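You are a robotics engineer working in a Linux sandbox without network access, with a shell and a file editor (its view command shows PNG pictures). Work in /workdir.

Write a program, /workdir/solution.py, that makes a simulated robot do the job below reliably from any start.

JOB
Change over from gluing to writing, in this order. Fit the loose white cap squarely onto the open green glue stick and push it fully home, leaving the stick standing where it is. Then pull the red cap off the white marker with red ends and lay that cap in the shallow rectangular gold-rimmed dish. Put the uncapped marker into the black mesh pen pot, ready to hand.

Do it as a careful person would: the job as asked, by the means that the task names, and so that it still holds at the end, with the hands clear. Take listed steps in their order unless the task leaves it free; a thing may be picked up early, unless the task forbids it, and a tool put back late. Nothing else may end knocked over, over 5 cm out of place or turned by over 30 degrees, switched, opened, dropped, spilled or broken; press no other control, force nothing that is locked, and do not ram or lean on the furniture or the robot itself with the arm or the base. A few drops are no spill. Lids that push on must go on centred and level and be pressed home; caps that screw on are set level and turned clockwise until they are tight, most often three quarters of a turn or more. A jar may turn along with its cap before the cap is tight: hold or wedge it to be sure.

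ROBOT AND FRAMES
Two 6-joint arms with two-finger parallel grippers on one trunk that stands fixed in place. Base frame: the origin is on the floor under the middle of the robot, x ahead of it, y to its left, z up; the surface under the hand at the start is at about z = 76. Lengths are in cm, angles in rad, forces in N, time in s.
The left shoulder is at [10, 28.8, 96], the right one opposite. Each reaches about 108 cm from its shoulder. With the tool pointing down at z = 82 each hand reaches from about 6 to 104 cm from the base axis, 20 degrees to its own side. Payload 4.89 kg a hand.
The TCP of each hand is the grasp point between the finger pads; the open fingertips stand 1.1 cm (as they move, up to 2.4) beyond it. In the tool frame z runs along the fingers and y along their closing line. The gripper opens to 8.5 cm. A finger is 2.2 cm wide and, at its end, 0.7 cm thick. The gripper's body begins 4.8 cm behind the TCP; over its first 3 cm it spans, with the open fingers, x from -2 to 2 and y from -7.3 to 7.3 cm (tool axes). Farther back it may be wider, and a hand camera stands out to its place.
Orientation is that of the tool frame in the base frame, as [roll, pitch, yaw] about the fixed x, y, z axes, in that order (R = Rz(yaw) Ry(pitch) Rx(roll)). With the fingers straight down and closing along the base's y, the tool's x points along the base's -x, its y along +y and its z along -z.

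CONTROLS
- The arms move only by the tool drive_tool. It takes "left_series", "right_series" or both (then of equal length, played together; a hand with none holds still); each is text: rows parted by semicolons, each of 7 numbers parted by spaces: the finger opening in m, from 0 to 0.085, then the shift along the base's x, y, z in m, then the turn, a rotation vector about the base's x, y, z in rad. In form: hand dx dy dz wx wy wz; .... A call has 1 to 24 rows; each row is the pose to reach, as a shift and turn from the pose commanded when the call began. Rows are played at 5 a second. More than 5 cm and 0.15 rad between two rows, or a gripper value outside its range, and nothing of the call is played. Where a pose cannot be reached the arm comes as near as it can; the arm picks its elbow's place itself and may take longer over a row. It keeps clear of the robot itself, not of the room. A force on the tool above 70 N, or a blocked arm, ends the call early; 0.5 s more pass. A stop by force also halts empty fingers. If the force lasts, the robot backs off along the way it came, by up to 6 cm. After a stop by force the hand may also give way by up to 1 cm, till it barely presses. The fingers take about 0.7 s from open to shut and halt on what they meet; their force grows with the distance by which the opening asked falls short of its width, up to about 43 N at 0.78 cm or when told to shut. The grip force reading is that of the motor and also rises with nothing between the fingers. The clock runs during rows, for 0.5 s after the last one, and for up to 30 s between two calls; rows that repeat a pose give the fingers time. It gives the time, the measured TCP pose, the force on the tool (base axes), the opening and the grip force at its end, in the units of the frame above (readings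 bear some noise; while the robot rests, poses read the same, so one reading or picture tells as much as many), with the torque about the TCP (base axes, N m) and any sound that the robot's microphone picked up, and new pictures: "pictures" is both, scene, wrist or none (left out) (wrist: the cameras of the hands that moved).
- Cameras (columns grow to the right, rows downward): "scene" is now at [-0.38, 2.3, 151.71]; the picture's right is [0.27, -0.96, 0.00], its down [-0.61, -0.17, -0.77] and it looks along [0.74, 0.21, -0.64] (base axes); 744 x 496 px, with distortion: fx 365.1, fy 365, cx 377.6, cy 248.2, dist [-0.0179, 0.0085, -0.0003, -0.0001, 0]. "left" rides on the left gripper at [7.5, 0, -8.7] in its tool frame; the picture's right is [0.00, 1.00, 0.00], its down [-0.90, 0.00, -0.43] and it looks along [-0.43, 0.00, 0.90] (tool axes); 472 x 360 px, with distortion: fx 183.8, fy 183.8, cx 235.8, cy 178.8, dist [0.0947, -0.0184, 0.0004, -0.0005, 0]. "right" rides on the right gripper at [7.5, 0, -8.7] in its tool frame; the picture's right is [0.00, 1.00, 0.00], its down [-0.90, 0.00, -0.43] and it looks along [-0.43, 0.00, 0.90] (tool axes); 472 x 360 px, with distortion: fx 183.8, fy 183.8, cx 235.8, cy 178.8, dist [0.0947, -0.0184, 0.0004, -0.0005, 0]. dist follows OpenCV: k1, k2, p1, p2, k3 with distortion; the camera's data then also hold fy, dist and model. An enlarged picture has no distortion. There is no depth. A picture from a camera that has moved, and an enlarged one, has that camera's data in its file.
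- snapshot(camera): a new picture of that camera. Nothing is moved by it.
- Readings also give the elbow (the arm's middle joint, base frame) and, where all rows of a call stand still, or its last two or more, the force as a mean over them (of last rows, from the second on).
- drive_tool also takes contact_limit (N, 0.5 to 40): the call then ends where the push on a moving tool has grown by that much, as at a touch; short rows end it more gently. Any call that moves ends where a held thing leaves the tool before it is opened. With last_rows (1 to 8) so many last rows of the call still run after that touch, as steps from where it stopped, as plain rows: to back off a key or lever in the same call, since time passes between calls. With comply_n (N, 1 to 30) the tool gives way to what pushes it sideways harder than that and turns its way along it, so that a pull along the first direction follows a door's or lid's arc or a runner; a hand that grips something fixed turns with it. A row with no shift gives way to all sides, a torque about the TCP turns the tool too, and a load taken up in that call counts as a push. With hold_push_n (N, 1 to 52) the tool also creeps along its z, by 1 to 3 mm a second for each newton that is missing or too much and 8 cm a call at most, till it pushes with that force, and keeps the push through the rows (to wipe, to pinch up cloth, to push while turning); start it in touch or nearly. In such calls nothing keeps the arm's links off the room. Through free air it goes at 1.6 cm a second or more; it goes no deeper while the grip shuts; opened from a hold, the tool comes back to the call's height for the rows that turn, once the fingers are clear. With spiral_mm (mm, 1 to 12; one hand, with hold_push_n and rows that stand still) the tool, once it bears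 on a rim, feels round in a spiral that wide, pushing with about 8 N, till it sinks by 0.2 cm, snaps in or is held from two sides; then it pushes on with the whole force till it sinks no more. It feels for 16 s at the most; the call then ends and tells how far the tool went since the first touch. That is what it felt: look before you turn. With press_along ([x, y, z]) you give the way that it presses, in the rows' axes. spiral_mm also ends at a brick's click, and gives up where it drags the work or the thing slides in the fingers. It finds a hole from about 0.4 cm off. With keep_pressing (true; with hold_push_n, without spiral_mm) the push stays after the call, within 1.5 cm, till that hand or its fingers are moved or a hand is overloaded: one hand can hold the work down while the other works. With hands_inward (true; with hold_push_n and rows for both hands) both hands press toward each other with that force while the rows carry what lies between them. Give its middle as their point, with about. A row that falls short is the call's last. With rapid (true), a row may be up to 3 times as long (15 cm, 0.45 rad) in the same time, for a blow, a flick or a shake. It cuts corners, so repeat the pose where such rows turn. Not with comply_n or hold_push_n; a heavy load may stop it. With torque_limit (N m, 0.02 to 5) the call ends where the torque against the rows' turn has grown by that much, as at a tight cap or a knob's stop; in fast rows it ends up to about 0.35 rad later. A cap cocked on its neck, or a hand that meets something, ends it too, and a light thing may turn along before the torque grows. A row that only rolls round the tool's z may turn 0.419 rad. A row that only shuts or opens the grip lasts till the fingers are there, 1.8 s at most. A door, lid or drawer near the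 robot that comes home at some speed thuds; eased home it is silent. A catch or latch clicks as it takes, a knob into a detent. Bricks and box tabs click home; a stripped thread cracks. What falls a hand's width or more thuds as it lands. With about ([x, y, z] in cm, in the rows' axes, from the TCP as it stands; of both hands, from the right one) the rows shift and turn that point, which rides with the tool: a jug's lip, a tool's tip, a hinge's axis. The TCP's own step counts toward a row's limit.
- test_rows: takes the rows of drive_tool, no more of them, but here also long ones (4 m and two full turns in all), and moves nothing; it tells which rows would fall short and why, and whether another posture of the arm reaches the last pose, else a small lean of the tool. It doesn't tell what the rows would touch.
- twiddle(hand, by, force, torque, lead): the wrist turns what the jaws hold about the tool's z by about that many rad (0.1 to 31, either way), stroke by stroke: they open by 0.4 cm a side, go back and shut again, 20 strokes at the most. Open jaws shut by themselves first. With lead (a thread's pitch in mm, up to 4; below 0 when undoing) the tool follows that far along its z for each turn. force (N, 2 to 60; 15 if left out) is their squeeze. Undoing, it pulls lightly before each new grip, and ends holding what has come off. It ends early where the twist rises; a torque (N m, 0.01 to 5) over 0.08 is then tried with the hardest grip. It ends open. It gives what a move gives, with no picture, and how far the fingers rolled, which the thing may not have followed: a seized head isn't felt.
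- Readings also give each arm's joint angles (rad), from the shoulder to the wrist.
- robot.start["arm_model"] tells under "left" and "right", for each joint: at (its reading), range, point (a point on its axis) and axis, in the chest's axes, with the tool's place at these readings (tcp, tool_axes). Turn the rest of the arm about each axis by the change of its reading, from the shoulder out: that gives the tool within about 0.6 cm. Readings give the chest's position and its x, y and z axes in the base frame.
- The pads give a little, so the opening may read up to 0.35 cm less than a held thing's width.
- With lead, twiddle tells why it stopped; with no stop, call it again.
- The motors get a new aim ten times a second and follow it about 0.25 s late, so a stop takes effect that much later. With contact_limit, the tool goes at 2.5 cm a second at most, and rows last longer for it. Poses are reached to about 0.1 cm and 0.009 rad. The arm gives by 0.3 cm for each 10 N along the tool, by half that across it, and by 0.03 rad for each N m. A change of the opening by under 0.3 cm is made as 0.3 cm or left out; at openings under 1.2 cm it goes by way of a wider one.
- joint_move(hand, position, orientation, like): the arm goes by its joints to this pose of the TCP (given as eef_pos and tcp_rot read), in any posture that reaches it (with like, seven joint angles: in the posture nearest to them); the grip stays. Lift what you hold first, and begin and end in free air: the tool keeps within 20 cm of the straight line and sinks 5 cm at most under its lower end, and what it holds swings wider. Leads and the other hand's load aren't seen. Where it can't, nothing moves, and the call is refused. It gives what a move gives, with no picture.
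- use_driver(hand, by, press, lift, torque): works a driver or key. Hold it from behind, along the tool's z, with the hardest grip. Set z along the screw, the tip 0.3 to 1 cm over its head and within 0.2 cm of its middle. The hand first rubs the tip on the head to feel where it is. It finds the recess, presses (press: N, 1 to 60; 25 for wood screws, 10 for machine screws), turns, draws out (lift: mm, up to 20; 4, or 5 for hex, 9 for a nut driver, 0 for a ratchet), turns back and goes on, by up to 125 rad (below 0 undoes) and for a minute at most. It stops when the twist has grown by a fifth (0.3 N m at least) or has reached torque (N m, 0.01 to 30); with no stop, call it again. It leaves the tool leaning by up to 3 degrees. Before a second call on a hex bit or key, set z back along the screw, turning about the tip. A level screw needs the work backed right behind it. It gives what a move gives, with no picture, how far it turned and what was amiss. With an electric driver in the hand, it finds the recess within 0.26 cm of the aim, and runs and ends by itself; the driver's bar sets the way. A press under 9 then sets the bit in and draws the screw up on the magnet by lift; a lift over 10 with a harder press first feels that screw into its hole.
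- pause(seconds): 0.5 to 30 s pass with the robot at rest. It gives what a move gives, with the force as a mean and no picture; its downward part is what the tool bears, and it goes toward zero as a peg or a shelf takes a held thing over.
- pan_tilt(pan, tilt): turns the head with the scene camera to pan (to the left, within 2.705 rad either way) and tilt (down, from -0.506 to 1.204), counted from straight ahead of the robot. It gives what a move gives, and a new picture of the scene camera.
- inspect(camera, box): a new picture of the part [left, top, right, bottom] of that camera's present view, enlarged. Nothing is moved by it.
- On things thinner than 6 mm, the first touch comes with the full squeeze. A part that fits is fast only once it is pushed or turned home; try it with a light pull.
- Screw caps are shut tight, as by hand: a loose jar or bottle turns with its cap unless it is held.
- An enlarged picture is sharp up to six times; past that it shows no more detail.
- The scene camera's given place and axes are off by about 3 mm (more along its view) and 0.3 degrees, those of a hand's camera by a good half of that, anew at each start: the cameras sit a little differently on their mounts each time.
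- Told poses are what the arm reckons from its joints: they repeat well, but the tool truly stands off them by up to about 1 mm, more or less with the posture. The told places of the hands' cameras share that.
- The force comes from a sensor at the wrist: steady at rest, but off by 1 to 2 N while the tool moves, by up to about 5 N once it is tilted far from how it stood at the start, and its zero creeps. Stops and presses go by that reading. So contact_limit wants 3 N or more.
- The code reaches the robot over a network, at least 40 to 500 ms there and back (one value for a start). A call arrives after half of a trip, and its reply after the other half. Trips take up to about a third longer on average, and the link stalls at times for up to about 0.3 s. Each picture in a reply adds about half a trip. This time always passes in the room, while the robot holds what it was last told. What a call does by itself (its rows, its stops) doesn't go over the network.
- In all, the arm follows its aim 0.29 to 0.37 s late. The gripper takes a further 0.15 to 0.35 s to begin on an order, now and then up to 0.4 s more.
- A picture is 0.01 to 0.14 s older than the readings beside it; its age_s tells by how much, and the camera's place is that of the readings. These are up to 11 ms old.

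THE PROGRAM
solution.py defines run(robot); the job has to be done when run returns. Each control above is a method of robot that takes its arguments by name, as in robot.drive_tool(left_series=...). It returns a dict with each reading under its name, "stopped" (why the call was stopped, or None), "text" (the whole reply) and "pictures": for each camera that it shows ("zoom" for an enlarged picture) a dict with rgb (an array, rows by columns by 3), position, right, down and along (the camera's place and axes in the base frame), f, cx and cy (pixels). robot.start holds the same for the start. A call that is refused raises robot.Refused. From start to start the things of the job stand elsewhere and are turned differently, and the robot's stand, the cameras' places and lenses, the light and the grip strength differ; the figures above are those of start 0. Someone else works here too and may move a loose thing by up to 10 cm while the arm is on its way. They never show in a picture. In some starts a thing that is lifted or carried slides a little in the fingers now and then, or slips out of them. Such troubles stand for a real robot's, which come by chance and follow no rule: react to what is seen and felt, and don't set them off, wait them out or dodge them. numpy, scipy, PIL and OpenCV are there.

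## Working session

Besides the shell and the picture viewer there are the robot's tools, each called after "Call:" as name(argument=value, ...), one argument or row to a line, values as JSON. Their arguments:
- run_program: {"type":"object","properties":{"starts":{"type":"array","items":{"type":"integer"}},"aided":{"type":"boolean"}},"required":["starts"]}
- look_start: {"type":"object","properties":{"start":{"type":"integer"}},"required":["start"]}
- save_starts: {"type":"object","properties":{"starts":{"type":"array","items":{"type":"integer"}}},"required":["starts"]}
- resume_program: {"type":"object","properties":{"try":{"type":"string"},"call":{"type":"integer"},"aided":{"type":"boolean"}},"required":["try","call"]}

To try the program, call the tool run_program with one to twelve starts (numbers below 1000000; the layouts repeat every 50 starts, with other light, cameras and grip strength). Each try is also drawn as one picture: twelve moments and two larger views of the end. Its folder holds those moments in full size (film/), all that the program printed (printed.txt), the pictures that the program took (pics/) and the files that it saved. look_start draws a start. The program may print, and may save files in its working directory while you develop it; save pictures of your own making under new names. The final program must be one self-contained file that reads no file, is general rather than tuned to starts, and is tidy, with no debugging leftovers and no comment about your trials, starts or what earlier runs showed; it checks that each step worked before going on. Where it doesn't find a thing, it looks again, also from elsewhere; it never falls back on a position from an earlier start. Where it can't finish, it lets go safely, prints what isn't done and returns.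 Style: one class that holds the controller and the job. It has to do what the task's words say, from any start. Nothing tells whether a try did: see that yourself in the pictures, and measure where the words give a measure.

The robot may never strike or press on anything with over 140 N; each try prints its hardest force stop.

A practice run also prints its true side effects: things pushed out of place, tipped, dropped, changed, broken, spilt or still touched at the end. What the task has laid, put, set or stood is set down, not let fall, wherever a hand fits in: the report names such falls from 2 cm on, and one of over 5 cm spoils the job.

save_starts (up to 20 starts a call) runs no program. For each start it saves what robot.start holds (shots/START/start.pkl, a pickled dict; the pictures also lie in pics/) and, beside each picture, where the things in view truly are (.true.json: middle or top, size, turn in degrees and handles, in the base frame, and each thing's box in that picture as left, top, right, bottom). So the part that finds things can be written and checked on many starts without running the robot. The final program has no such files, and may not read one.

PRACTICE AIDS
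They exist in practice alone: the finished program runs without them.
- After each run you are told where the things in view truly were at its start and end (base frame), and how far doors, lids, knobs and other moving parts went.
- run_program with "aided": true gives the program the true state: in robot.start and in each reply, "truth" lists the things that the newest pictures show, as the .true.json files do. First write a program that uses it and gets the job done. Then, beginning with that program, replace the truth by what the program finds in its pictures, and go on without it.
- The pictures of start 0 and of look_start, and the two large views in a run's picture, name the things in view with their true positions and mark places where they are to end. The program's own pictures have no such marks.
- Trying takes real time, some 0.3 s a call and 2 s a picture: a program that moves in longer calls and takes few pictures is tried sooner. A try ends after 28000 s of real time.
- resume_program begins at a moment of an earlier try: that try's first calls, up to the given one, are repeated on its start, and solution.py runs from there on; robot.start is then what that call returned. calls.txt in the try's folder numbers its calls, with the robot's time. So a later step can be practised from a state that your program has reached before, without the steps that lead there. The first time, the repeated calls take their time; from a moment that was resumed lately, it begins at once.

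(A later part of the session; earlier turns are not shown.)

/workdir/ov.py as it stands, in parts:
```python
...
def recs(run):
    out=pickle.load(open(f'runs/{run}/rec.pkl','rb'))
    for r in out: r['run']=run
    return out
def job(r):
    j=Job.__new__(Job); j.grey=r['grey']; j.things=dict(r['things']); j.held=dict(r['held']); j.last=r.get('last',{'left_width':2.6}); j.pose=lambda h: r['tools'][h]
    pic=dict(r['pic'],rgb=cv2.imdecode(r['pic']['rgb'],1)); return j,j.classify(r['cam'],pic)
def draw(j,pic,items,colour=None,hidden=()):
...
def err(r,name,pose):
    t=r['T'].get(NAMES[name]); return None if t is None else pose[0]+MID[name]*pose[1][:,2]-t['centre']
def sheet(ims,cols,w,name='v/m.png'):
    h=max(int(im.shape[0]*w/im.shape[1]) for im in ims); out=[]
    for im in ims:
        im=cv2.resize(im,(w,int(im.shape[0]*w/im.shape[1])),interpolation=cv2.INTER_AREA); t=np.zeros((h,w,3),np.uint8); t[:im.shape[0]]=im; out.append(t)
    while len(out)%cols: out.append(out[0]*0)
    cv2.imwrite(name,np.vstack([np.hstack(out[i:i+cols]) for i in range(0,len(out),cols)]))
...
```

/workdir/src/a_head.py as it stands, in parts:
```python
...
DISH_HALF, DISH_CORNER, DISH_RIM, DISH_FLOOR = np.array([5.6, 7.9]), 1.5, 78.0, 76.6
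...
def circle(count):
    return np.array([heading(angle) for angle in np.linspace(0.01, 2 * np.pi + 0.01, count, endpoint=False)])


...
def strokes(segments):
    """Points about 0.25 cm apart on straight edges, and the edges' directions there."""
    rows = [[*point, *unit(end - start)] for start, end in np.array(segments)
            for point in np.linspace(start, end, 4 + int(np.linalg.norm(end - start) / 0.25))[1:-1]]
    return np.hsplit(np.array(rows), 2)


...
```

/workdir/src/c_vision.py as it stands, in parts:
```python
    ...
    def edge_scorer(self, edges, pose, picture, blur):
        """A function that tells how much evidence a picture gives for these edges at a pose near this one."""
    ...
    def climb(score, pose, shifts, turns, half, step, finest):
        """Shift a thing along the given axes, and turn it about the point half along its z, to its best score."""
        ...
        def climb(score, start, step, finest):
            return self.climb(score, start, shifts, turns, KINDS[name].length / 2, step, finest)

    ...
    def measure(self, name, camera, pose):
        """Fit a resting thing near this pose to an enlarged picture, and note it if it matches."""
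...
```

View /workdir/v/m.png

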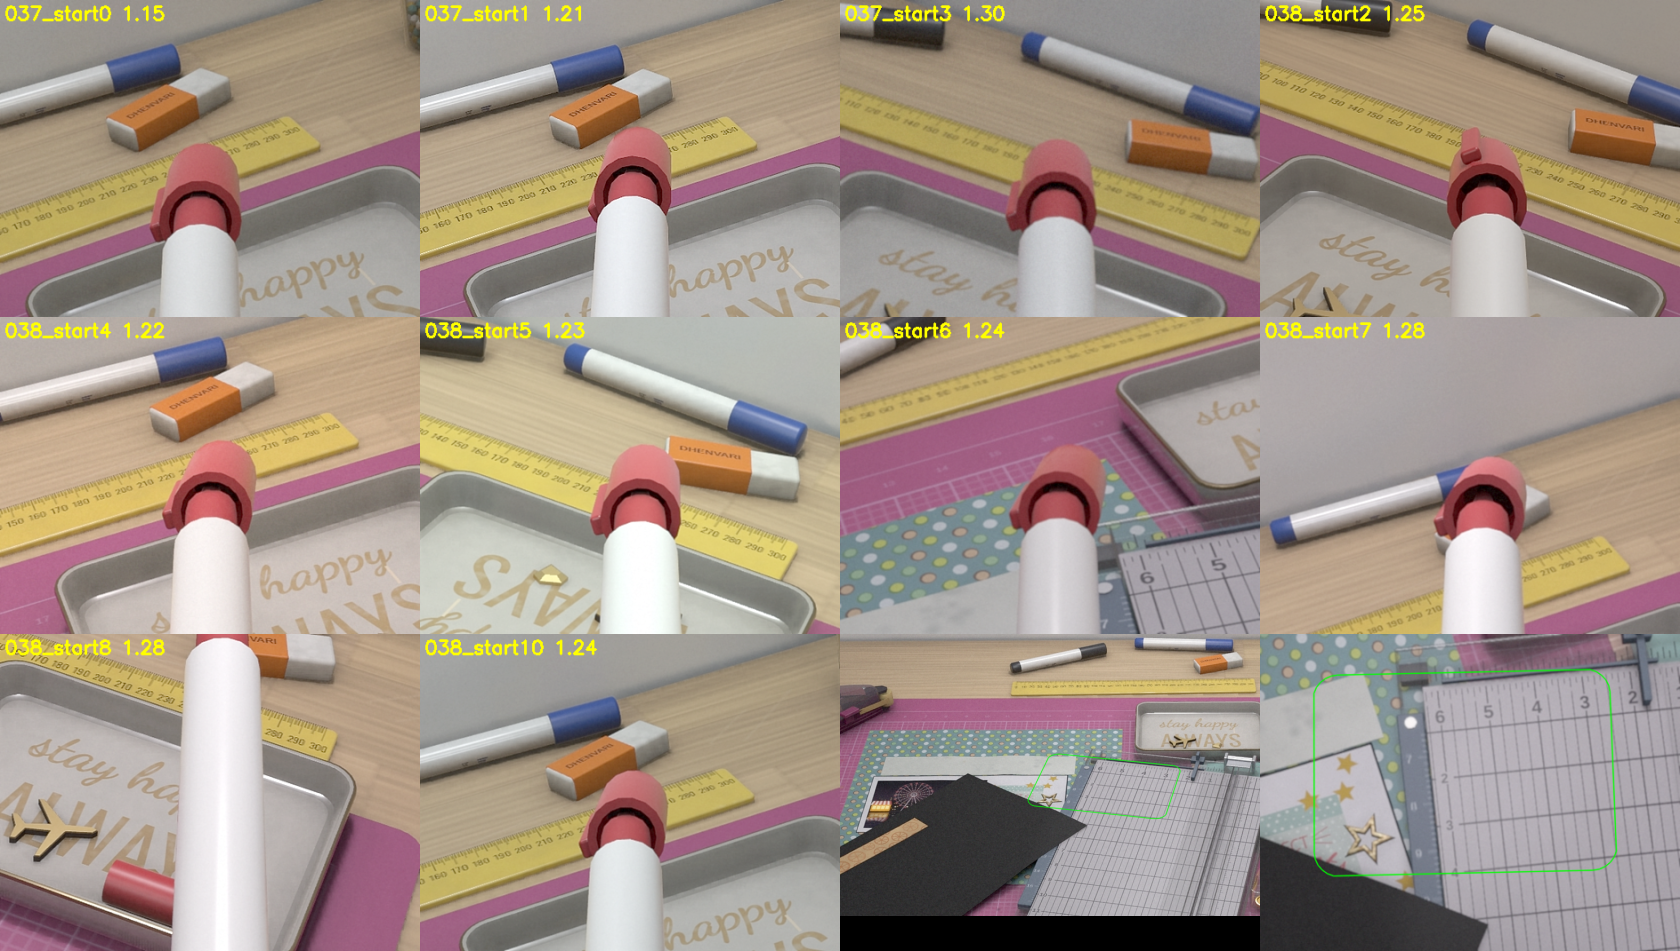

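```bash
cd /workdir && cat > t31.py <<'E'
from ov import *
import glob
def rim(inset,dz=0):
    c=circle(24); pts=np.sign(c)*[*(DISH_HALF-DISH_CORNER),0]+(DISH_CORNER-inset)*c+dz*Z
    return strokes(list(zip(pts,np.roll(pts,-1,axis=0))))
ims=[]
for f in sorted(glob.glob('runs/03[78]*/rec.pkl')):
    seen=set()
    for r in recs(f.split('/')[1]):
        if r['tag']=='measure' and r['name']=='dish':
            key=(r['cam'],bool(r['held']),len(seen)>2 and r['run'].endswith('t6') and r['n'])
            if key in seen: continue
            seen.add(key)
            j,pic=job(r); j.look=lambda *a: pic; j.measure('dish',r['cam'],r['pose']); pose,q,_=j.fitted; out=[]
            for inset in (0,0.25):
                p=pose; E=rim(inset)
                for blur in (0.25,0.1):
                    sc=j.edge_scorer(E,p,pic,blur); p=j.climb(sc,p,(X,Y),(Z,),0.0,blur,blur/10)
                out.append('%.2f %s'%(sc(p)/len(E[0]),err(r,'dish',p)[:2]))
            print(r['run'][2:],r['n'],r['cam'],'q%.2f'%q,err(r,'dish',pose)[:2],*out)
            if len(ims)<8 and r['run'][-1] in '18': ims.append(draw(j,pic,[]))
sheet(ims,3,560)
E
python3 t31.py
```

```text
7_start0 35 scene q0.77 [ 0.05 -0.48] 0.63 [ 0.01 -0.47] 0.51 [-0.1  -0.46]
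7_start0 46 left q0.87 [ 0.25 -0.06] 0.66 [ 0.28 -0.06] 0.50 [ 0.15 -0.19]
7_start0 81 left q0.70 [ 0.32 -0.03] 0.60 [ 0.39 -0.12] 0.44 [ 0.33 -0.01]
7_start1 45 scene q0.78 [-0.69  1.24] 0.63 [-0.54  1.21] 0.56 [-0.66  1.23]
7_start1 56 left q0.81 [-0.03  0.07] 0.65 [0.01 0.1 ] 0.53 [-0.13  0.07]
7_start1 126 left q0.73 [-0.09  0.13] 0.57 [0.02 0.11] 0.53 [-0.15  0.15]
7_start3 35 scene q0.75 [-0.98  0.17] 0.63 [-0.92  0.12] 0.58 [-1.04  0.15]
7_start3 46 left q0.85 [-0.03 -0.17] 0.64 [-0.13 -0.2 ] 0.51 [-0.18 -0.33]
7_start3 80 right q0.69 [ 0.14 -0.1 ] 0.52 [ 0.22 -0.08] 0.45 [ 0.17 -0.17]
8_start10 35 scene q0.74 [-0.88 -0.18] 0.64 [-0.81 -0.24] 0.53 [-0.95 -0.22]
8_start10 46 left q0.76 [ 0.25 -0.13] 0.66 [ 0.27 -0.17] 0.46 [ 0.13 -0.3 ]
8_start10 82 left q0.68 [ 0.3  -0.13] 0.57 [ 0.28 -0.2 ] 0.43 [ 0.22 -0.11]
8_start2 42 scene q0.77 [ 0.29 -0.02] 0.65 [ 0.25 -0.02] 0.51 [ 0.16 -0.01]
8_start2 53 left q0.81 [-0.08 -0.02] 0.66 [-0.01 -0.09] 0.49 [-0.15 -0.22]
8_start2 166 right q0.73 [ 0.04 -0.25] 0.57 [ 0.13 -0.2 ] 0.50 [ 0.07 -0.28]
8_start4 34 scene q0.76 [ 0.54 -0.31] 0.64 [ 0.62 -0.31] 0.50 [ 0.48 -0.29]
8_start4 45 left q0.81 [-0.01  0.19] 0.64 [0.06 0.16] 0.55 [-0.09  0.15]
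8_start4 79 left q0.73 [0.04 0.19] 0.59 [0.15 0.17] 0.53 [-0.01  0.2 ]
8_start5 35 scene q0.80 [ 1.25 -0.1 ] 0.59 [ 1.37 -0.  ] 0.42 [1.28 0.17]
8_start5 46 left q0.81 [-0.13  0.02] 0.60 [-0.21  0.05] 0.46 [-0.27  0.07]
8_start5 80 right q0.83 [ 0.01 -0.18] 0.55 [ 0.13 -0.14] 0.43 [ 0.08 -0.24]
8_start6 34 scene q0.50 [-13.27  11.16] 0.08 [-13.48   9.83] 0.11 [-13.71  10.2 ]
8_start6 44 left q0.55 [-12.28  11.06] 0.00 [-12.31  10.49] 0.00 [-11.92  11.01]
8_start6 77 left q0.84 [-18.41   9.99] -0.06 [-17.03  10.38] -0.03 [-17.27  10.76]
8_start6 88 left q0.64 [-18.06   6.79] -0.01 [-16.28   6.59] -0.03 [-16.72   6.72]
8_start6 97 left q0.77 [-22.97   7.21] -0.08 [-21.36   7.73] -0.11 [-23.22   7.33]
8_start6 110 left q0.84 [-26.97   6.07] -0.08 [-26.36   4.78] -0.07 [-26.43   5.61]
8_start6 120 left q0.80 [-30.3    6.03] -0.06 [-29.97   5.75] 0.01 [-28.96   6.01]
8_start6 130 left q0.79 [-33.03   5.27] -0.06 [-33.09   5.89] -0.05 [-33.35   6.09]
8_start7 34 scene q0.77 [-1.16  0.27] 0.61 [-1.12  0.25] 0.56 [-1.25  0.27]
8_start7 45 left q0.86 [0.14 0.29] 0.65 [0.05 0.24] 0.52 [-0.02  0.11]
8_start7 110 left q0.70 [0.11 0.17] 0.50 [0.04 0.18] 0.39 [-0.08  0.21]
8_start8 34 scene q0.87 [-0.82 -0.15] 0.57 [-0.65 -0.15] 0.54 [-0.78 -0.14]
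8_start8 45 left q0.84 [0.11 0.05] 0.65 [ 0.19 -0.04] 0.40 [ 0.11 -0.12]
8_start8 81 right q0.71 [ 0.07 -0.16] 0.61 [ 0.09 -0.12] 0.48 [ 0.09 -0.24]
```

View /workdir/v/m.png

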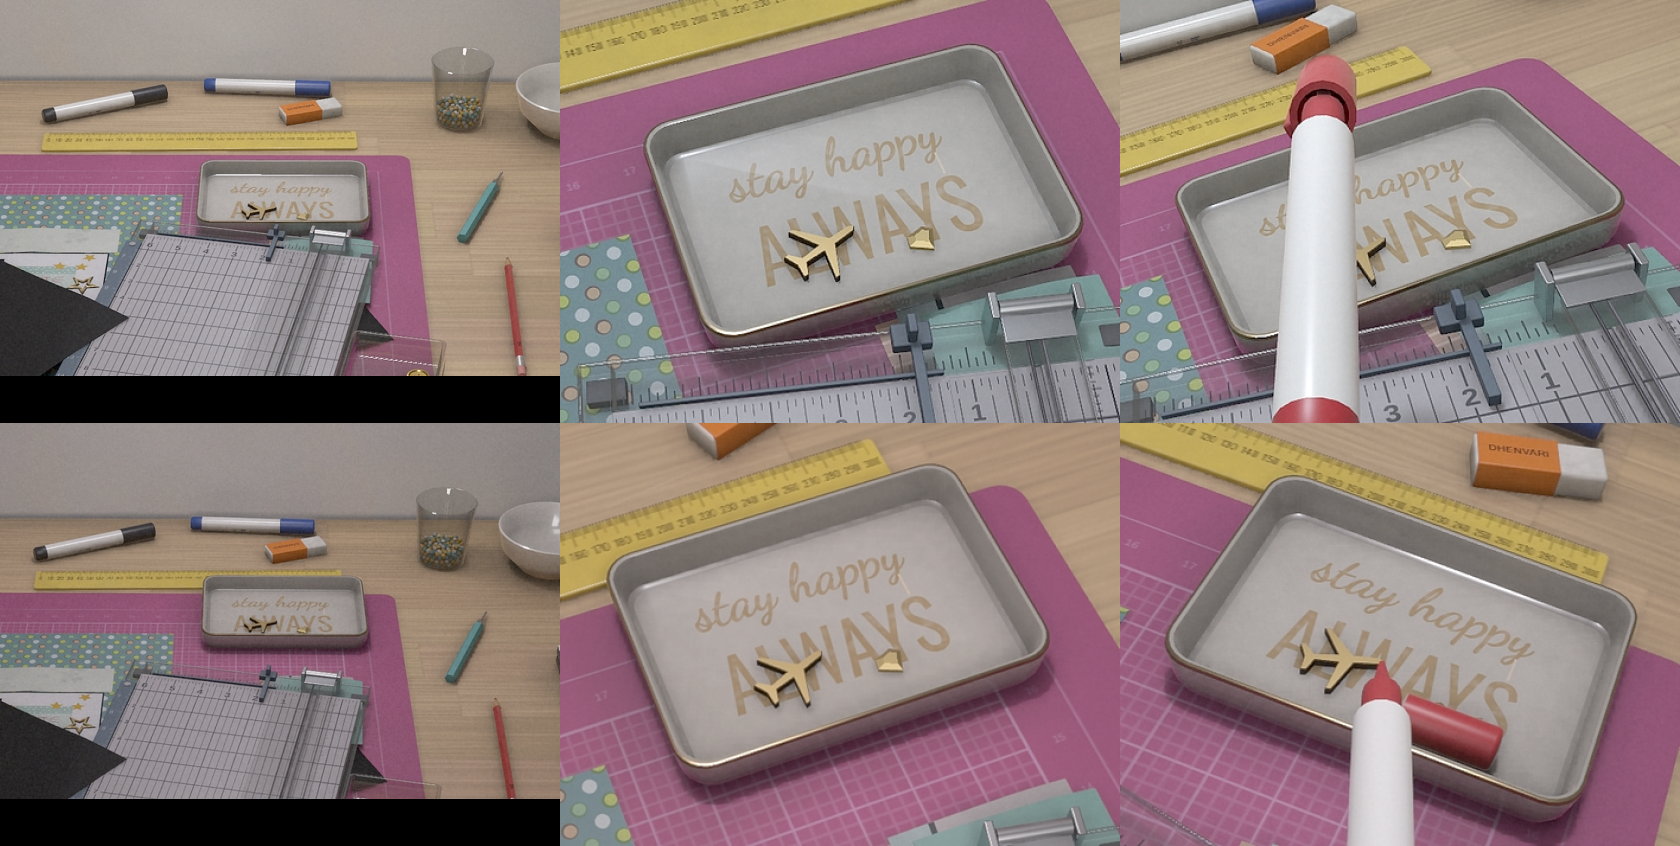

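```bash
cd /workdir && ls && wc -l src/*.py && cat mk.sh && cat src/a_head.py
```

```text
__pycache__
e1.py
e2.py
e3.py
e4.py
e5.py
lg.sh
lib0.py
mk.sh
mont.py
off.py
old
ov.py
pics
rs.sh
runs
shots
show.sh
sm.sh
solution.py
src
start0
t1.py
t10.py
t11.py
t12.py
t13.py
t14.py
t15.py
t16.py
t17.py
t18.py
t19.py
t2.py
t20.py
t21.py
t22.py
t23.py
t24.py
t25.py
t26.py
t27.py
t28.py
t29.py
t3.py
t30.py
t31.py
t4.py
t5.py
t6.py
t7.py
t8.py
t9.py
tab.py
tru.py
v
  170 src/a_head.py
  251 src/b_motion.py
  320 src/c_vision.py
  129 src/d_grip.py
   67 src/d_rod.py
   69 src/e6.py
   34 src/e7.py
   78 src/e8.py
   10 src/e8b.py
   12 src/e9.py
  102 src/e_glue.py
  329 src/f_marker.py
   25 src/g_run.py
    2 src/t_ex.py
    3 src/t_mk.py
    2 src/t_run.py
   18 src/t_tip.py
   96 src/x_dev.py
    6 src/z_resume.py
 1723 total
#!/bin/bash
cd /workdir/src; cat a_head.py b_motion.py c_vision.py d_grip.py e_glue.py f_marker.py "$@" x_dev.py > ../solution.py; python3 -m py_compile ../solution.py
import itertools
from collections import namedtuple

import cv2
import numpy as np
from scipy.spatial.transform import Rotation

X, Y, Z = np.eye(3)
ORIGIN = np.zeros(3), np.eye(3)
HANDS = ("left", "right")
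OTHER = {"left": "right", "right": "left"}
INWARD = {"left": -1.0, "right": 1.0}
JOINTS = [0, 1, 3, 4, 5, 6]
CAMERA_AXES = ("right", "down", "along")

# Sizes in cm.
TABLE = 76.0
FINGERTIP = 2.35
FOREARM_R, WRIST_R = 6.0, 5.0
STICK_R, STICK_H, SEAT, CAPPED_H = 1.25, 8.3, 6.62, 9.35
LID_R, LID_H, LID_DOME = 1.3, 2.7, 0.22
MARKER_R, MARKER_L, BARREL_END = 0.7, 12.2, 9.55
CAP_R, CAP_BORE, CAP_L = 0.8, 0.6, 3.65
POT_R, POT_H, POT_FLOOR = 4.0, 9.8, 0.7
DISH_HALF, DISH_CORNER, DISH_RIM, DISH_FLOOR = np.array([5.6, 7.9]), 1.5, 78.0, 76.6
CLUTTER = 78.6  # the flat things on the craft mat are no higher than this
HOVER, PARKING = 12.0, 112.0
ATTEMPTS = 5

# The dish lies beyond the fingers' reach, so the marker, held by its tail, carries its loose cap there.
GAP = 1.25  # drawn out this far, the cap is off its seat and only hangs on the nose
DEEP = 3.5  # how far past the dish's rim the nib goes where the arm allows
VIEWS = (-4.5, 5.5)  # the camera looks into the dish from this far to either side of that way

WOOD = np.array([0.15, -0.245])  # the table's red and blue over green, as logarithms


def unit(v):
    v = np.asarray(v, float)
    return v / np.linalg.norm(v)


def heading(angle, slope=0.0):
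    """Unit vector at this azimuth that points down by slope."""
    return np.array([np.cos(angle) * np.cos(slope), np.sin(angle) * np.cos(slope), -np.sin(slope)])


def azimuth(v):
    return np.arctan2(v[1], v[0])


def turn(vector):
    return cv2.Rodrigues(np.asarray(vector, float))[0]


def turn_between(start, end):
    return Rotation.from_matrix(end @ start.T).as_rotvec()


def frame(z, x):
    """Axes with this z and with x as near as may be to the given one."""
    z = unit(z)
    x = unit(x - z * np.dot(x, z))
    return np.column_stack([x, np.cross(z, x), z])


def compose(outer, inner):
    """A pose (place, axes) given within another, in the frame of that other."""
    return outer[0] + outer[1] @ inner[0], outer[1] @ inner[1]


def inverse(pose):
    return -pose[0] @ pose[1], pose[1].T


def at_height(xy, z):
    return np.array([xy[0], xy[1], z], float)


def steps(size, count):
    """Zero and so many steps to either side of it."""
    return size * np.arange(-count, count + 1)


def beads(start, end, radius, count):
    """Spheres (x, y, z, r) in a row."""
    return np.column_stack([np.linspace(start, end, count), np.full(count, radius)])


def project(picture, points):
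    """Pixels of points in a camera's picture."""
    rays = np.atleast_2d(points) - picture["position"]
    flat = np.column_stack([rays @ picture["right"], rays @ picture["down"]])
    flat /= np.maximum(rays @ picture["along"], 1.0)[:, None]
    if picture.get("dist") is not None:
        square = np.minimum((flat ** 2).sum(axis=1, keepdims=True), 3.0)
        flat *= 1 + picture["dist"][0] * square + picture["dist"][1] * square ** 2
    return flat * picture["f"] + [picture["cx"], picture["cy"]]


def circle(count):
    return np.array([heading(angle) for angle in np.linspace(0.01, 2 * np.pi + 0.01, count, endpoint=False)])


RING = circle(24)
Part = namedtuple("Part", "colour outline margin heights radii")
Kind = namedtuple("Kind", "parts radius length postures least_match")
Lane = namedtuple("Lane", "hand nib entry way axes slope")


def drum(colour, start, end, radius, end_radius=None, margin=0.4):
    """A round part along a thing's z, with points on its outline and on a margin around it."""
    end_radius = end_radius or radius
    outline, wider = (np.vstack([(radius + m) * RING + (start - m) * Z, (end_radius + m) * RING + (end + m) * Z])
                      for m in (0, margin))
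    return Part(colour, outline, wider, (start, end), (radius, end_radius))


def tray(colour):
    """The dish's opening as such a part."""
    corners = np.sign(RING) * [*(DISH_HALF - DISH_CORNER), 0]
    return Part(colour, corners + (DISH_CORNER - 0.2) * RING, corners + (DISH_CORNER + 1.0) * RING, (), ())


def strokes(segments):
    """Points about 0.25 cm apart on straight edges, and the edges' directions there."""
    rows = [[*point, *unit(end - start)] for start, end in np.array(segments)
            for point in np.linspace(start, end, 4 + int(np.linalg.norm(end - start) / 0.25))[1:-1]]
    return np.hsplit(np.array(rows), 2)


def pad_edges():
    """The edges of the open fingers' pads that a hand's camera sees, in the tool's frame."""
    tip, base, near, far, face, inner, outer = 0.91, -2.55, 1.01, -0.93, 4.24, 4.47, 5.03
    side = [(near, inner, tip), (near, outer, tip), (near, outer, base), (near, inner, base), (near, inner, tip)]
    rim = [(near, face, tip), (far, face, tip), (far, face, base)]
    one = np.array([*zip(side, side[1:]), *zip(rim, rim[1:])])
    return strokes([*one, *one * [1, -1, 1]])


def lying(radius, span, floor=TABLE):
    """Postures (height, axes) of a round thing on its side."""
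    return [(floor + radius, frame(heading(angle), Z)) for angle in np.arange(0, span - 0.1, np.pi / 12)]


UPRIGHT = [(TABLE, np.eye(3))]
LID_POSTURES = UPRIGHT + [(TABLE + LID_H, frame(-Z, X))] + lying(LID_R, 2 * np.pi)[::2]
BODY = [drum("teal", 1.25, SEAT, STICK_R), drum("pale", 0, 1.25, STICK_R)]
TOP = [drum("pale", SEAT, 7.6, 1.0), drum("pale", 7.6, STICK_H - 0.1, 0.86)]
BARREL = [drum("pale", 1.15, BARREL_END, 0.68), drum("red", 0, 1.15, 0.6, 0.68)]
NOSE = [drum("red", BARREL_END, 10.7, 0.53, margin=0), drum("red", 10.7, MARKER_L, 0.5, 0.08, margin=0)]
KINDS = {
    "stick": Kind(BODY + TOP, STICK_R, STICK_H, UPRIGHT, 0.3),
    "capped stick": Kind(BODY + [drum("pale", SEAT, CAPPED_H - LID_DOME, LID_R)], LID_R, CAPPED_H, UPRIGHT, 0.3),
    "lid": Kind([drum("pale", 0, LID_H - LID_DOME, LID_R, margin=0.7), drum("grey", -0.01, 0, 1.0, margin=0)],
                LID_R, LID_H, UPRIGHT, 0.5),
    "marker": Kind([drum("red", BARREL_END, BARREL_END + CAP_L, 0.78)] + BARREL, CAP_R, BARREL_END + CAP_L,
                   lying(0.75, 2 * np.pi), 0.4),
    "bare marker": Kind(BARREL + NOSE, MARKER_R, MARKER_L, lying(MARKER_R, 2 * np.pi), 0.4),
    "cap": Kind([drum("red", 0, CAP_L, CAP_R), drum("red", -0.01, 0, CAP_BORE, margin=0)],
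                CAP_R, CAP_L, lying(CAP_R, 2 * np.pi), 0.5),
    "pot": Kind([drum("dark", 0, POT_H, POT_R, margin=2.5)], POT_R, POT_H, UPRIGHT, 0.2),
    "dish": Kind([tray("grey")], 0.0, 0.0, [(DISH_RIM, np.eye(3))], 0.4),
}


class Trouble(Exception):
    """A step did not work."""
```

```bash
cd /workdir && cat src/b_motion.py
```

```text
class Job:
    def __init__(self, robot):
        self.robot = robot
        self.last = robot.start
        self.opening = {hand: 8.5 for hand in HANDS}
        self.things = {}  # poses of the things that stand or lie free, by name
        self.held = {}  # for a hand: the name of what it holds and its pose in the tool's frame
        self.marker = "marker"  # its name, which changes when the cap comes off
        self.heard = ""
        pictures = robot.start["pictures"]
        self.grey = {camera: self.balance(picture) for camera, picture in pictures.items()}
        self.mounts = {hand: self.carried(pictures[hand], inverse(self.pose(hand))) for hand in HANDS}
        self.mount_error = {hand: self.calibrate(hand, pictures[hand]) for hand in HANDS}
        self.head = pictures["scene"]
        model = robot.start["arm_model"]["right"]
        points = np.array(model["point"])[JOINTS]
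        across = unit(model["axis"][1])
        self.limits = np.array(model["range"])[JOINTS]
        self.root = points[0] + np.round(robot.start["chest position"])
        self.upper = np.linalg.norm(np.cross(points[2] - points[1], across))
        self.fore = np.linalg.norm(np.cross(points[3] - points[2], across))
        self.fore_offset = (points[3] - points[0]) @ across
        self.offset = (points[4] - points[0]) @ across
        self.knuckle = abs((points[5] - points[4]) @ unit(model["axis"][5]))
        self.tool = (model["tcp"] - points[4]) @ unit(model["tool_axes"][2])

    # ---- kinematics: the left arm is the mirror image of the right one ----

    def chain(self, hand, q):
        """Tool pose and the points shoulder, elbow, wrist 1, 2 and 3 at joint angles q."""
        ahead, side = heading(q[0]), heading(q[0] + np.pi / 2)
        shoulder = self.root + self.fore_offset * side
        elbow = shoulder + self.upper * (np.sin(q[1]) * ahead + np.cos(q[1]) * Z)
        wrist1 = elbow + self.fore * (np.sin(q[1] + q[2]) * ahead + np.cos(q[1] + q[2]) * Z)
        wrist2 = wrist1 + (self.offset - self.fore_offset) * side
        pitch = q[3] - q[1] - q[2]
        knuckle = np.cos(pitch) * ahead + np.sin(pitch) * Z
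        z = np.sin(q[4]) * (np.sin(pitch) * ahead - np.cos(pitch) * Z) + np.cos(q[4]) * side
        x = -np.cos(q[5]) * knuckle - np.sin(q[5]) * np.cross(z, knuckle)
        wrist3 = wrist2 + self.knuckle * knuckle
        mirror = np.array([1.0, INWARD[hand], 1.0])
        points = np.array([shoulder, elbow, wrist1, wrist2, wrist3]) * mirror
        return (wrist3 + self.tool * z) * mirror, frame(z * mirror, x * mirror), points

    def solve(self, hand, p, R, bend=0.09):
        """Joint angles for a tool pose, with the elbow up and bent by at least bend; else None."""
        mirror = np.array([1.0, INWARD[hand], 1.0])
        z, x = R[:, 2] * mirror, R[:, 0] * mirror
        wrist3 = p * mirror - self.tool * z - self.root
        swing = azimuth(wrist3) - np.arcsin(min(1.0, self.offset / np.hypot(*wrist3[:2])))
        ahead, side = heading(swing), heading(swing + np.pi / 2)
        yaw = np.arccos(np.clip(z @ side, -1, 1))
        pitch = np.arctan2(z @ ahead, -z[2])
        knuckle = np.cos(pitch) * ahead + np.sin(pitch) * Z
        wrist1 = wrist3 - self.knuckle * knuckle
        out, up = wrist1 @ ahead, wrist1[2]
        cosine = (out ** 2 + up ** 2 - self.upper ** 2 - self.fore ** 2) / (2 * self.upper * self.fore)
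        if not -1 < cosine <= np.cos(bend) or np.sin(yaw) < 0.3:
            return None
        elbow = np.arccos(cosine)
        lift = np.arctan2(out, up) - np.arctan2(self.fore * np.sin(elbow), self.upper + self.fore * cosine)
        roll = np.arctan2(-x @ np.cross(z, knuckle), -x @ knuckle)
        q = np.array([swing, lift, elbow, pitch + lift + elbow, yaw, roll])
        return q if np.all((q > self.limits[:, 0] + 0.02) & (q < self.limits[:, 1] - 0.02)) else None

    def pose(self, hand):
        angles = self.last[hand + "_tcp_rot"]
        return np.array(self.last[hand + "_eef_pos"]), Rotation.from_euler("xyz", angles).as_matrix()

    def joints(self, hand):
        return np.array(self.last[hand + "_joint angles"])[JOINTS]

    def shoulder(self, hand):
        return self.root * [1.0, INWARD[hand], 1.0]

    def outward(self, hand, point):
        """Azimuth from this arm's shoulder to a point."""
        return azimuth(point - self.shoulder(hand))

    # ---- clearance ----

    def hand_spheres(self, hand, p, R, opening=None):
        half = (self.opening[hand] if opening is None else opening) / 2
        rows = [beads([0, 0, -11.5], [0, 0, -self.tool], 4.2, 6),
                beads([4.0, 0, -9.7], [8.0, 0, -9.7], 2.6, 3)]
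        for s in (-1, 1):
            rows += [beads([x, s * (half + 0.45), 1.85], [x, s * (half + 0.7), -1.5], 0.55, 4) for x in (-0.6, 0.6)]
            rows += [beads([0, s * (half + 1.0), -3.0], [0, s * (4.7 + 0.22 * half), -6.6], 1.6, 4),
                     beads([0, 0, -6.8], [0, s * (4.4 + 0.22 * half), -7.5], 2.0, 4)]
        if hand in self.held:
            name, (foot, axes) = self.held[hand]
            rows.append(beads(foot + 0.5 * axes[:, 2], foot + KINDS[name].length * axes[:, 2],
                              KINDS[name].radius, 10))
        spheres = np.vstack(rows)
        return np.column_stack([spheres[:, :3] @ R.T + p, spheres[:, 3]])

    def arm_spheres(self, hand, q, opening=None):
        p, R, (shoulder, elbow, wrist1, wrist2, wrist3) = self.chain(hand, q)
        side = unit(wrist2 - wrist1)
        return np.vstack([beads(shoulder + 13 * side, elbow + 13 * side, 7.0, 9),
                          beads(elbow, wrist1, FOREARM_R, 21),
                          beads(wrist1, wrist2, WRIST_R, 6),
                          beads(wrist2, wrist3, WRIST_R, 5),
                          self.hand_spheres(hand, p, R, opening)])

    def posts(self, skip):
        """The things on the table as upright cylinders (x, y, radius, top)."""
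        rows = [[0, 0, 0, 0]]
        for name, (p, R) in self.things.items():
            if name not in skip:
                radius, length, lean = KINDS[name].radius, KINDS[name].length, np.hypot(*R[:2, 2])
                for x, y, z in np.linspace(p, p + length * R[:, 2], 2 + int(length * lean)):
                    rows.append([x, y, radius, z + radius * lean])
        return np.array(rows)

    def clearance(self, spheres, skip=(), floor=-100.0):
        """Least gap between spheres and the things on the table, and a floor at this height."""
        posts = self.posts(skip)
        aside = np.linalg.norm(spheres[:, None, :2] - posts[:, :2], axis=2) - posts[:, 2]
        above = spheres[:, None, 2] - posts[:, 3]
        gaps = np.hypot(np.maximum(aside, 0), np.maximum(above, 0)) + np.minimum(np.maximum(aside, above), 0)
        return np.min(np.minimum(gaps.min(axis=1), spheres[:, 2] - floor) - spheres[:, 3])

    @staticmethod
    def apart(one, two):
        distance = np.linalg.norm(one[:, None, :3] - two[None, :, :3], axis=2)
        return np.min(distance - one[:, None, 3] - two[None, :, 3])

    # ---- motion ----

    def call(self, name, **arguments):
        reply = getattr(self.robot, name)(**arguments)
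        if "left_eef_pos" in reply:
            self.last = reply
        self.heard += "".join(line for line in reply["text"].splitlines() if "heard" in line)
        return reply

    def play(self, paths, may_stop=False, **options):
        """Drive the hands through lists of poses, one pose a row."""
        total, done = max(len(path) for path in paths.values()), 0
        while done < total:
            base = {hand: self.pose(hand) for hand in paths}
            rows = []
            while len(rows) < 24 and done < total:
                row = {}
                for hand, path in paths.items():
                    p, R = path[min(done, len(path) - 1)]
                    row[hand] = [self.opening[hand] / 100, *(p - base[hand][0]) / 100, *turn_between(base[hand][1], R)]
                if max(np.linalg.norm(values[4:]) for values in row.values()) > 2.0:
                    break
                rows.append(row)
                done += 1
            series = {hand + "_series": ";".join(" ".join("%.5f" % v for v in row[hand]) for row in rows)
                      for hand in paths}
            reply = self.call("drive_tool", pictures="none", **series, **options)
            for hand, (name, _) in list(self.held.items()):
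                if reply[hand + "_width"] < 0.6 or "(%s hand): the held thing left" % hand in (reply["stopped"] or ""):
                    del self.held[hand]
                    raise Trouble("the %s slipped out of the fingers" % name)
            if reply["stopped"]:
                if may_stop:
                    break
                raise Trouble(reply["stopped"])
        return reply

    @staticmethod
    def sample(curve, step=4.0, swivel=0.125):
        """Poses along curve(0..1), easing in and out, no farther apart than step and swivel."""
        marks = np.linspace(0, 1, 41)
        poses = [curve(u) for u in marks]
        cost = np.cumsum([0] + [max(np.linalg.norm(a[0] - b[0]) / step,
                                    np.linalg.norm(turn_between(a[1], b[1])) / swivel, 1e-6)
                                for a, b in zip(poses, poses[1:])])
        count = int(np.ceil(cost[-1])) + 2
        pace = np.minimum(1, np.minimum(np.arange(1, count + 1), np.arange(count, 0, -1)) / 2.5)
        return [curve(u) for u in np.interp(np.cumsum(pace) / pace.sum() * cost[-1], cost, marks)]

    def line(self, start, end, step=4.0, swivel=0.125):
        spin = turn_between(start[1], end[1])
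        return self.sample(lambda u: (start[0] + u * (end[0] - start[0]), turn(u * spin) @ start[1]), step, swivel)

    def arc(self, hand, start, end, step=4.0, swivel=0.125):
        return self.sample(lambda u: self.chain(hand, start + u * (end - start))[:2], step, swivel)

    def move(self, hand, p, R=None, step=3.0, swivel=0.125, **options):
        now = self.pose(hand)
        return self.play({hand: self.line(now, (p, now[1] if R is None else R), step, swivel)}, **options)

    def shift(self, hand, by, step=3.0, **options):
        return self.move(hand, self.pose(hand)[0] + by, step=step, **options)

    def fingers(self, hand, opening):
        self.opening[hand] = opening
        self.play({hand: [self.pose(hand)]}, may_stop=True)
        return self.last[hand + "_width"]

    def raised(self, hand, q, rise):
        """Joint angles with the tool higher by rise, drawn toward the shoulder as far as that takes."""
        p, R, _ = self.chain(hand, q)
        back = -heading(self.outward(hand, p))
        found = (self.solve(hand, p + rise * Z + draw * back, R, 0.3) for draw in range(0, 40, 3))
        return next((angles for angles in found if angles is not None), q)

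    def travel(self, hand, p, R, step=4.0, swivel=0.125):
        """Go to a pose in free air by the joints, on a way that clears the things and the other arm."""
        start, goal = self.joints(hand), self.solve(hand, p, R)
        if goal is None:
            raise Trouble("a pose is out of the %s arm's reach" % hand)
        other = self.arm_spheres(OTHER[hand], self.joints(OTHER[hand]))

        def room(q):
            spheres = self.arm_spheres(hand, q)
            return min(self.clearance(spheres, floor=TABLE + 3), self.apart(spheres, other))

        def least_room(way):
            return min(room(q) for a, b in zip(way, way[1:])
                       for q in np.linspace(a, b, 3 + int(np.abs(b - a).max() / 0.08)))

        if room(goal) < 0:
            raise Trouble("something is in the %s arm's way" % hand)
        ways = [[start, goal]]
        for rise in (6, 14, 24):
            first, second = self.raised(hand, start, rise), self.raised(hand, goal, rise)
            ways += [[start, first, goal], [start, second, goal], [start, first, second, goal]]
        for inward in (0.2, 0.45):
            aside = np.array([inward, 0, 0, 0, 0, 0])
            ways.append([start, self.raised(hand, start, 10) - aside, self.raised(hand, goal, 10) - aside, goal])
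        needed = min(2.5, room(start) - 0.2, room(goal) - 0.2)
        way = next((way for way in ways if least_room(way) >= needed), None)
        if way is None:
            way = max(ways, key=least_room)
            if least_room(way) < min(needed, 0.5):
                raise Trouble("there is no clear way for the %s arm" % hand)
        path = [pose for a, b in zip(way, way[1:]) for pose in self.arc(hand, a, b, step, swivel)]
        self.play({hand: path[:-1] + [(p, R)]})

    def park(self, hand):
        spot = np.array([36.0, -66.0 * INWARD[hand], PARKING])
        if np.linalg.norm(self.pose(hand)[0] - spot) > 2:
            self.travel(hand, spot, frame(-Z, -X))


    def rise(self, hand):
        self.move(hand, *self.chain(hand, self.raised(hand, self.joints(hand), HOVER))[:2], step=2.0)

    def withdraw(self, hand):
        """Take an empty hand back the way its fingers point, and out of the way."""
        p, R = self.pose(hand)
        if p[2] < PARKING - 1:
            self.move(hand, p - 6 * R[:, 2], step=2.0)
        self.park(hand)
```

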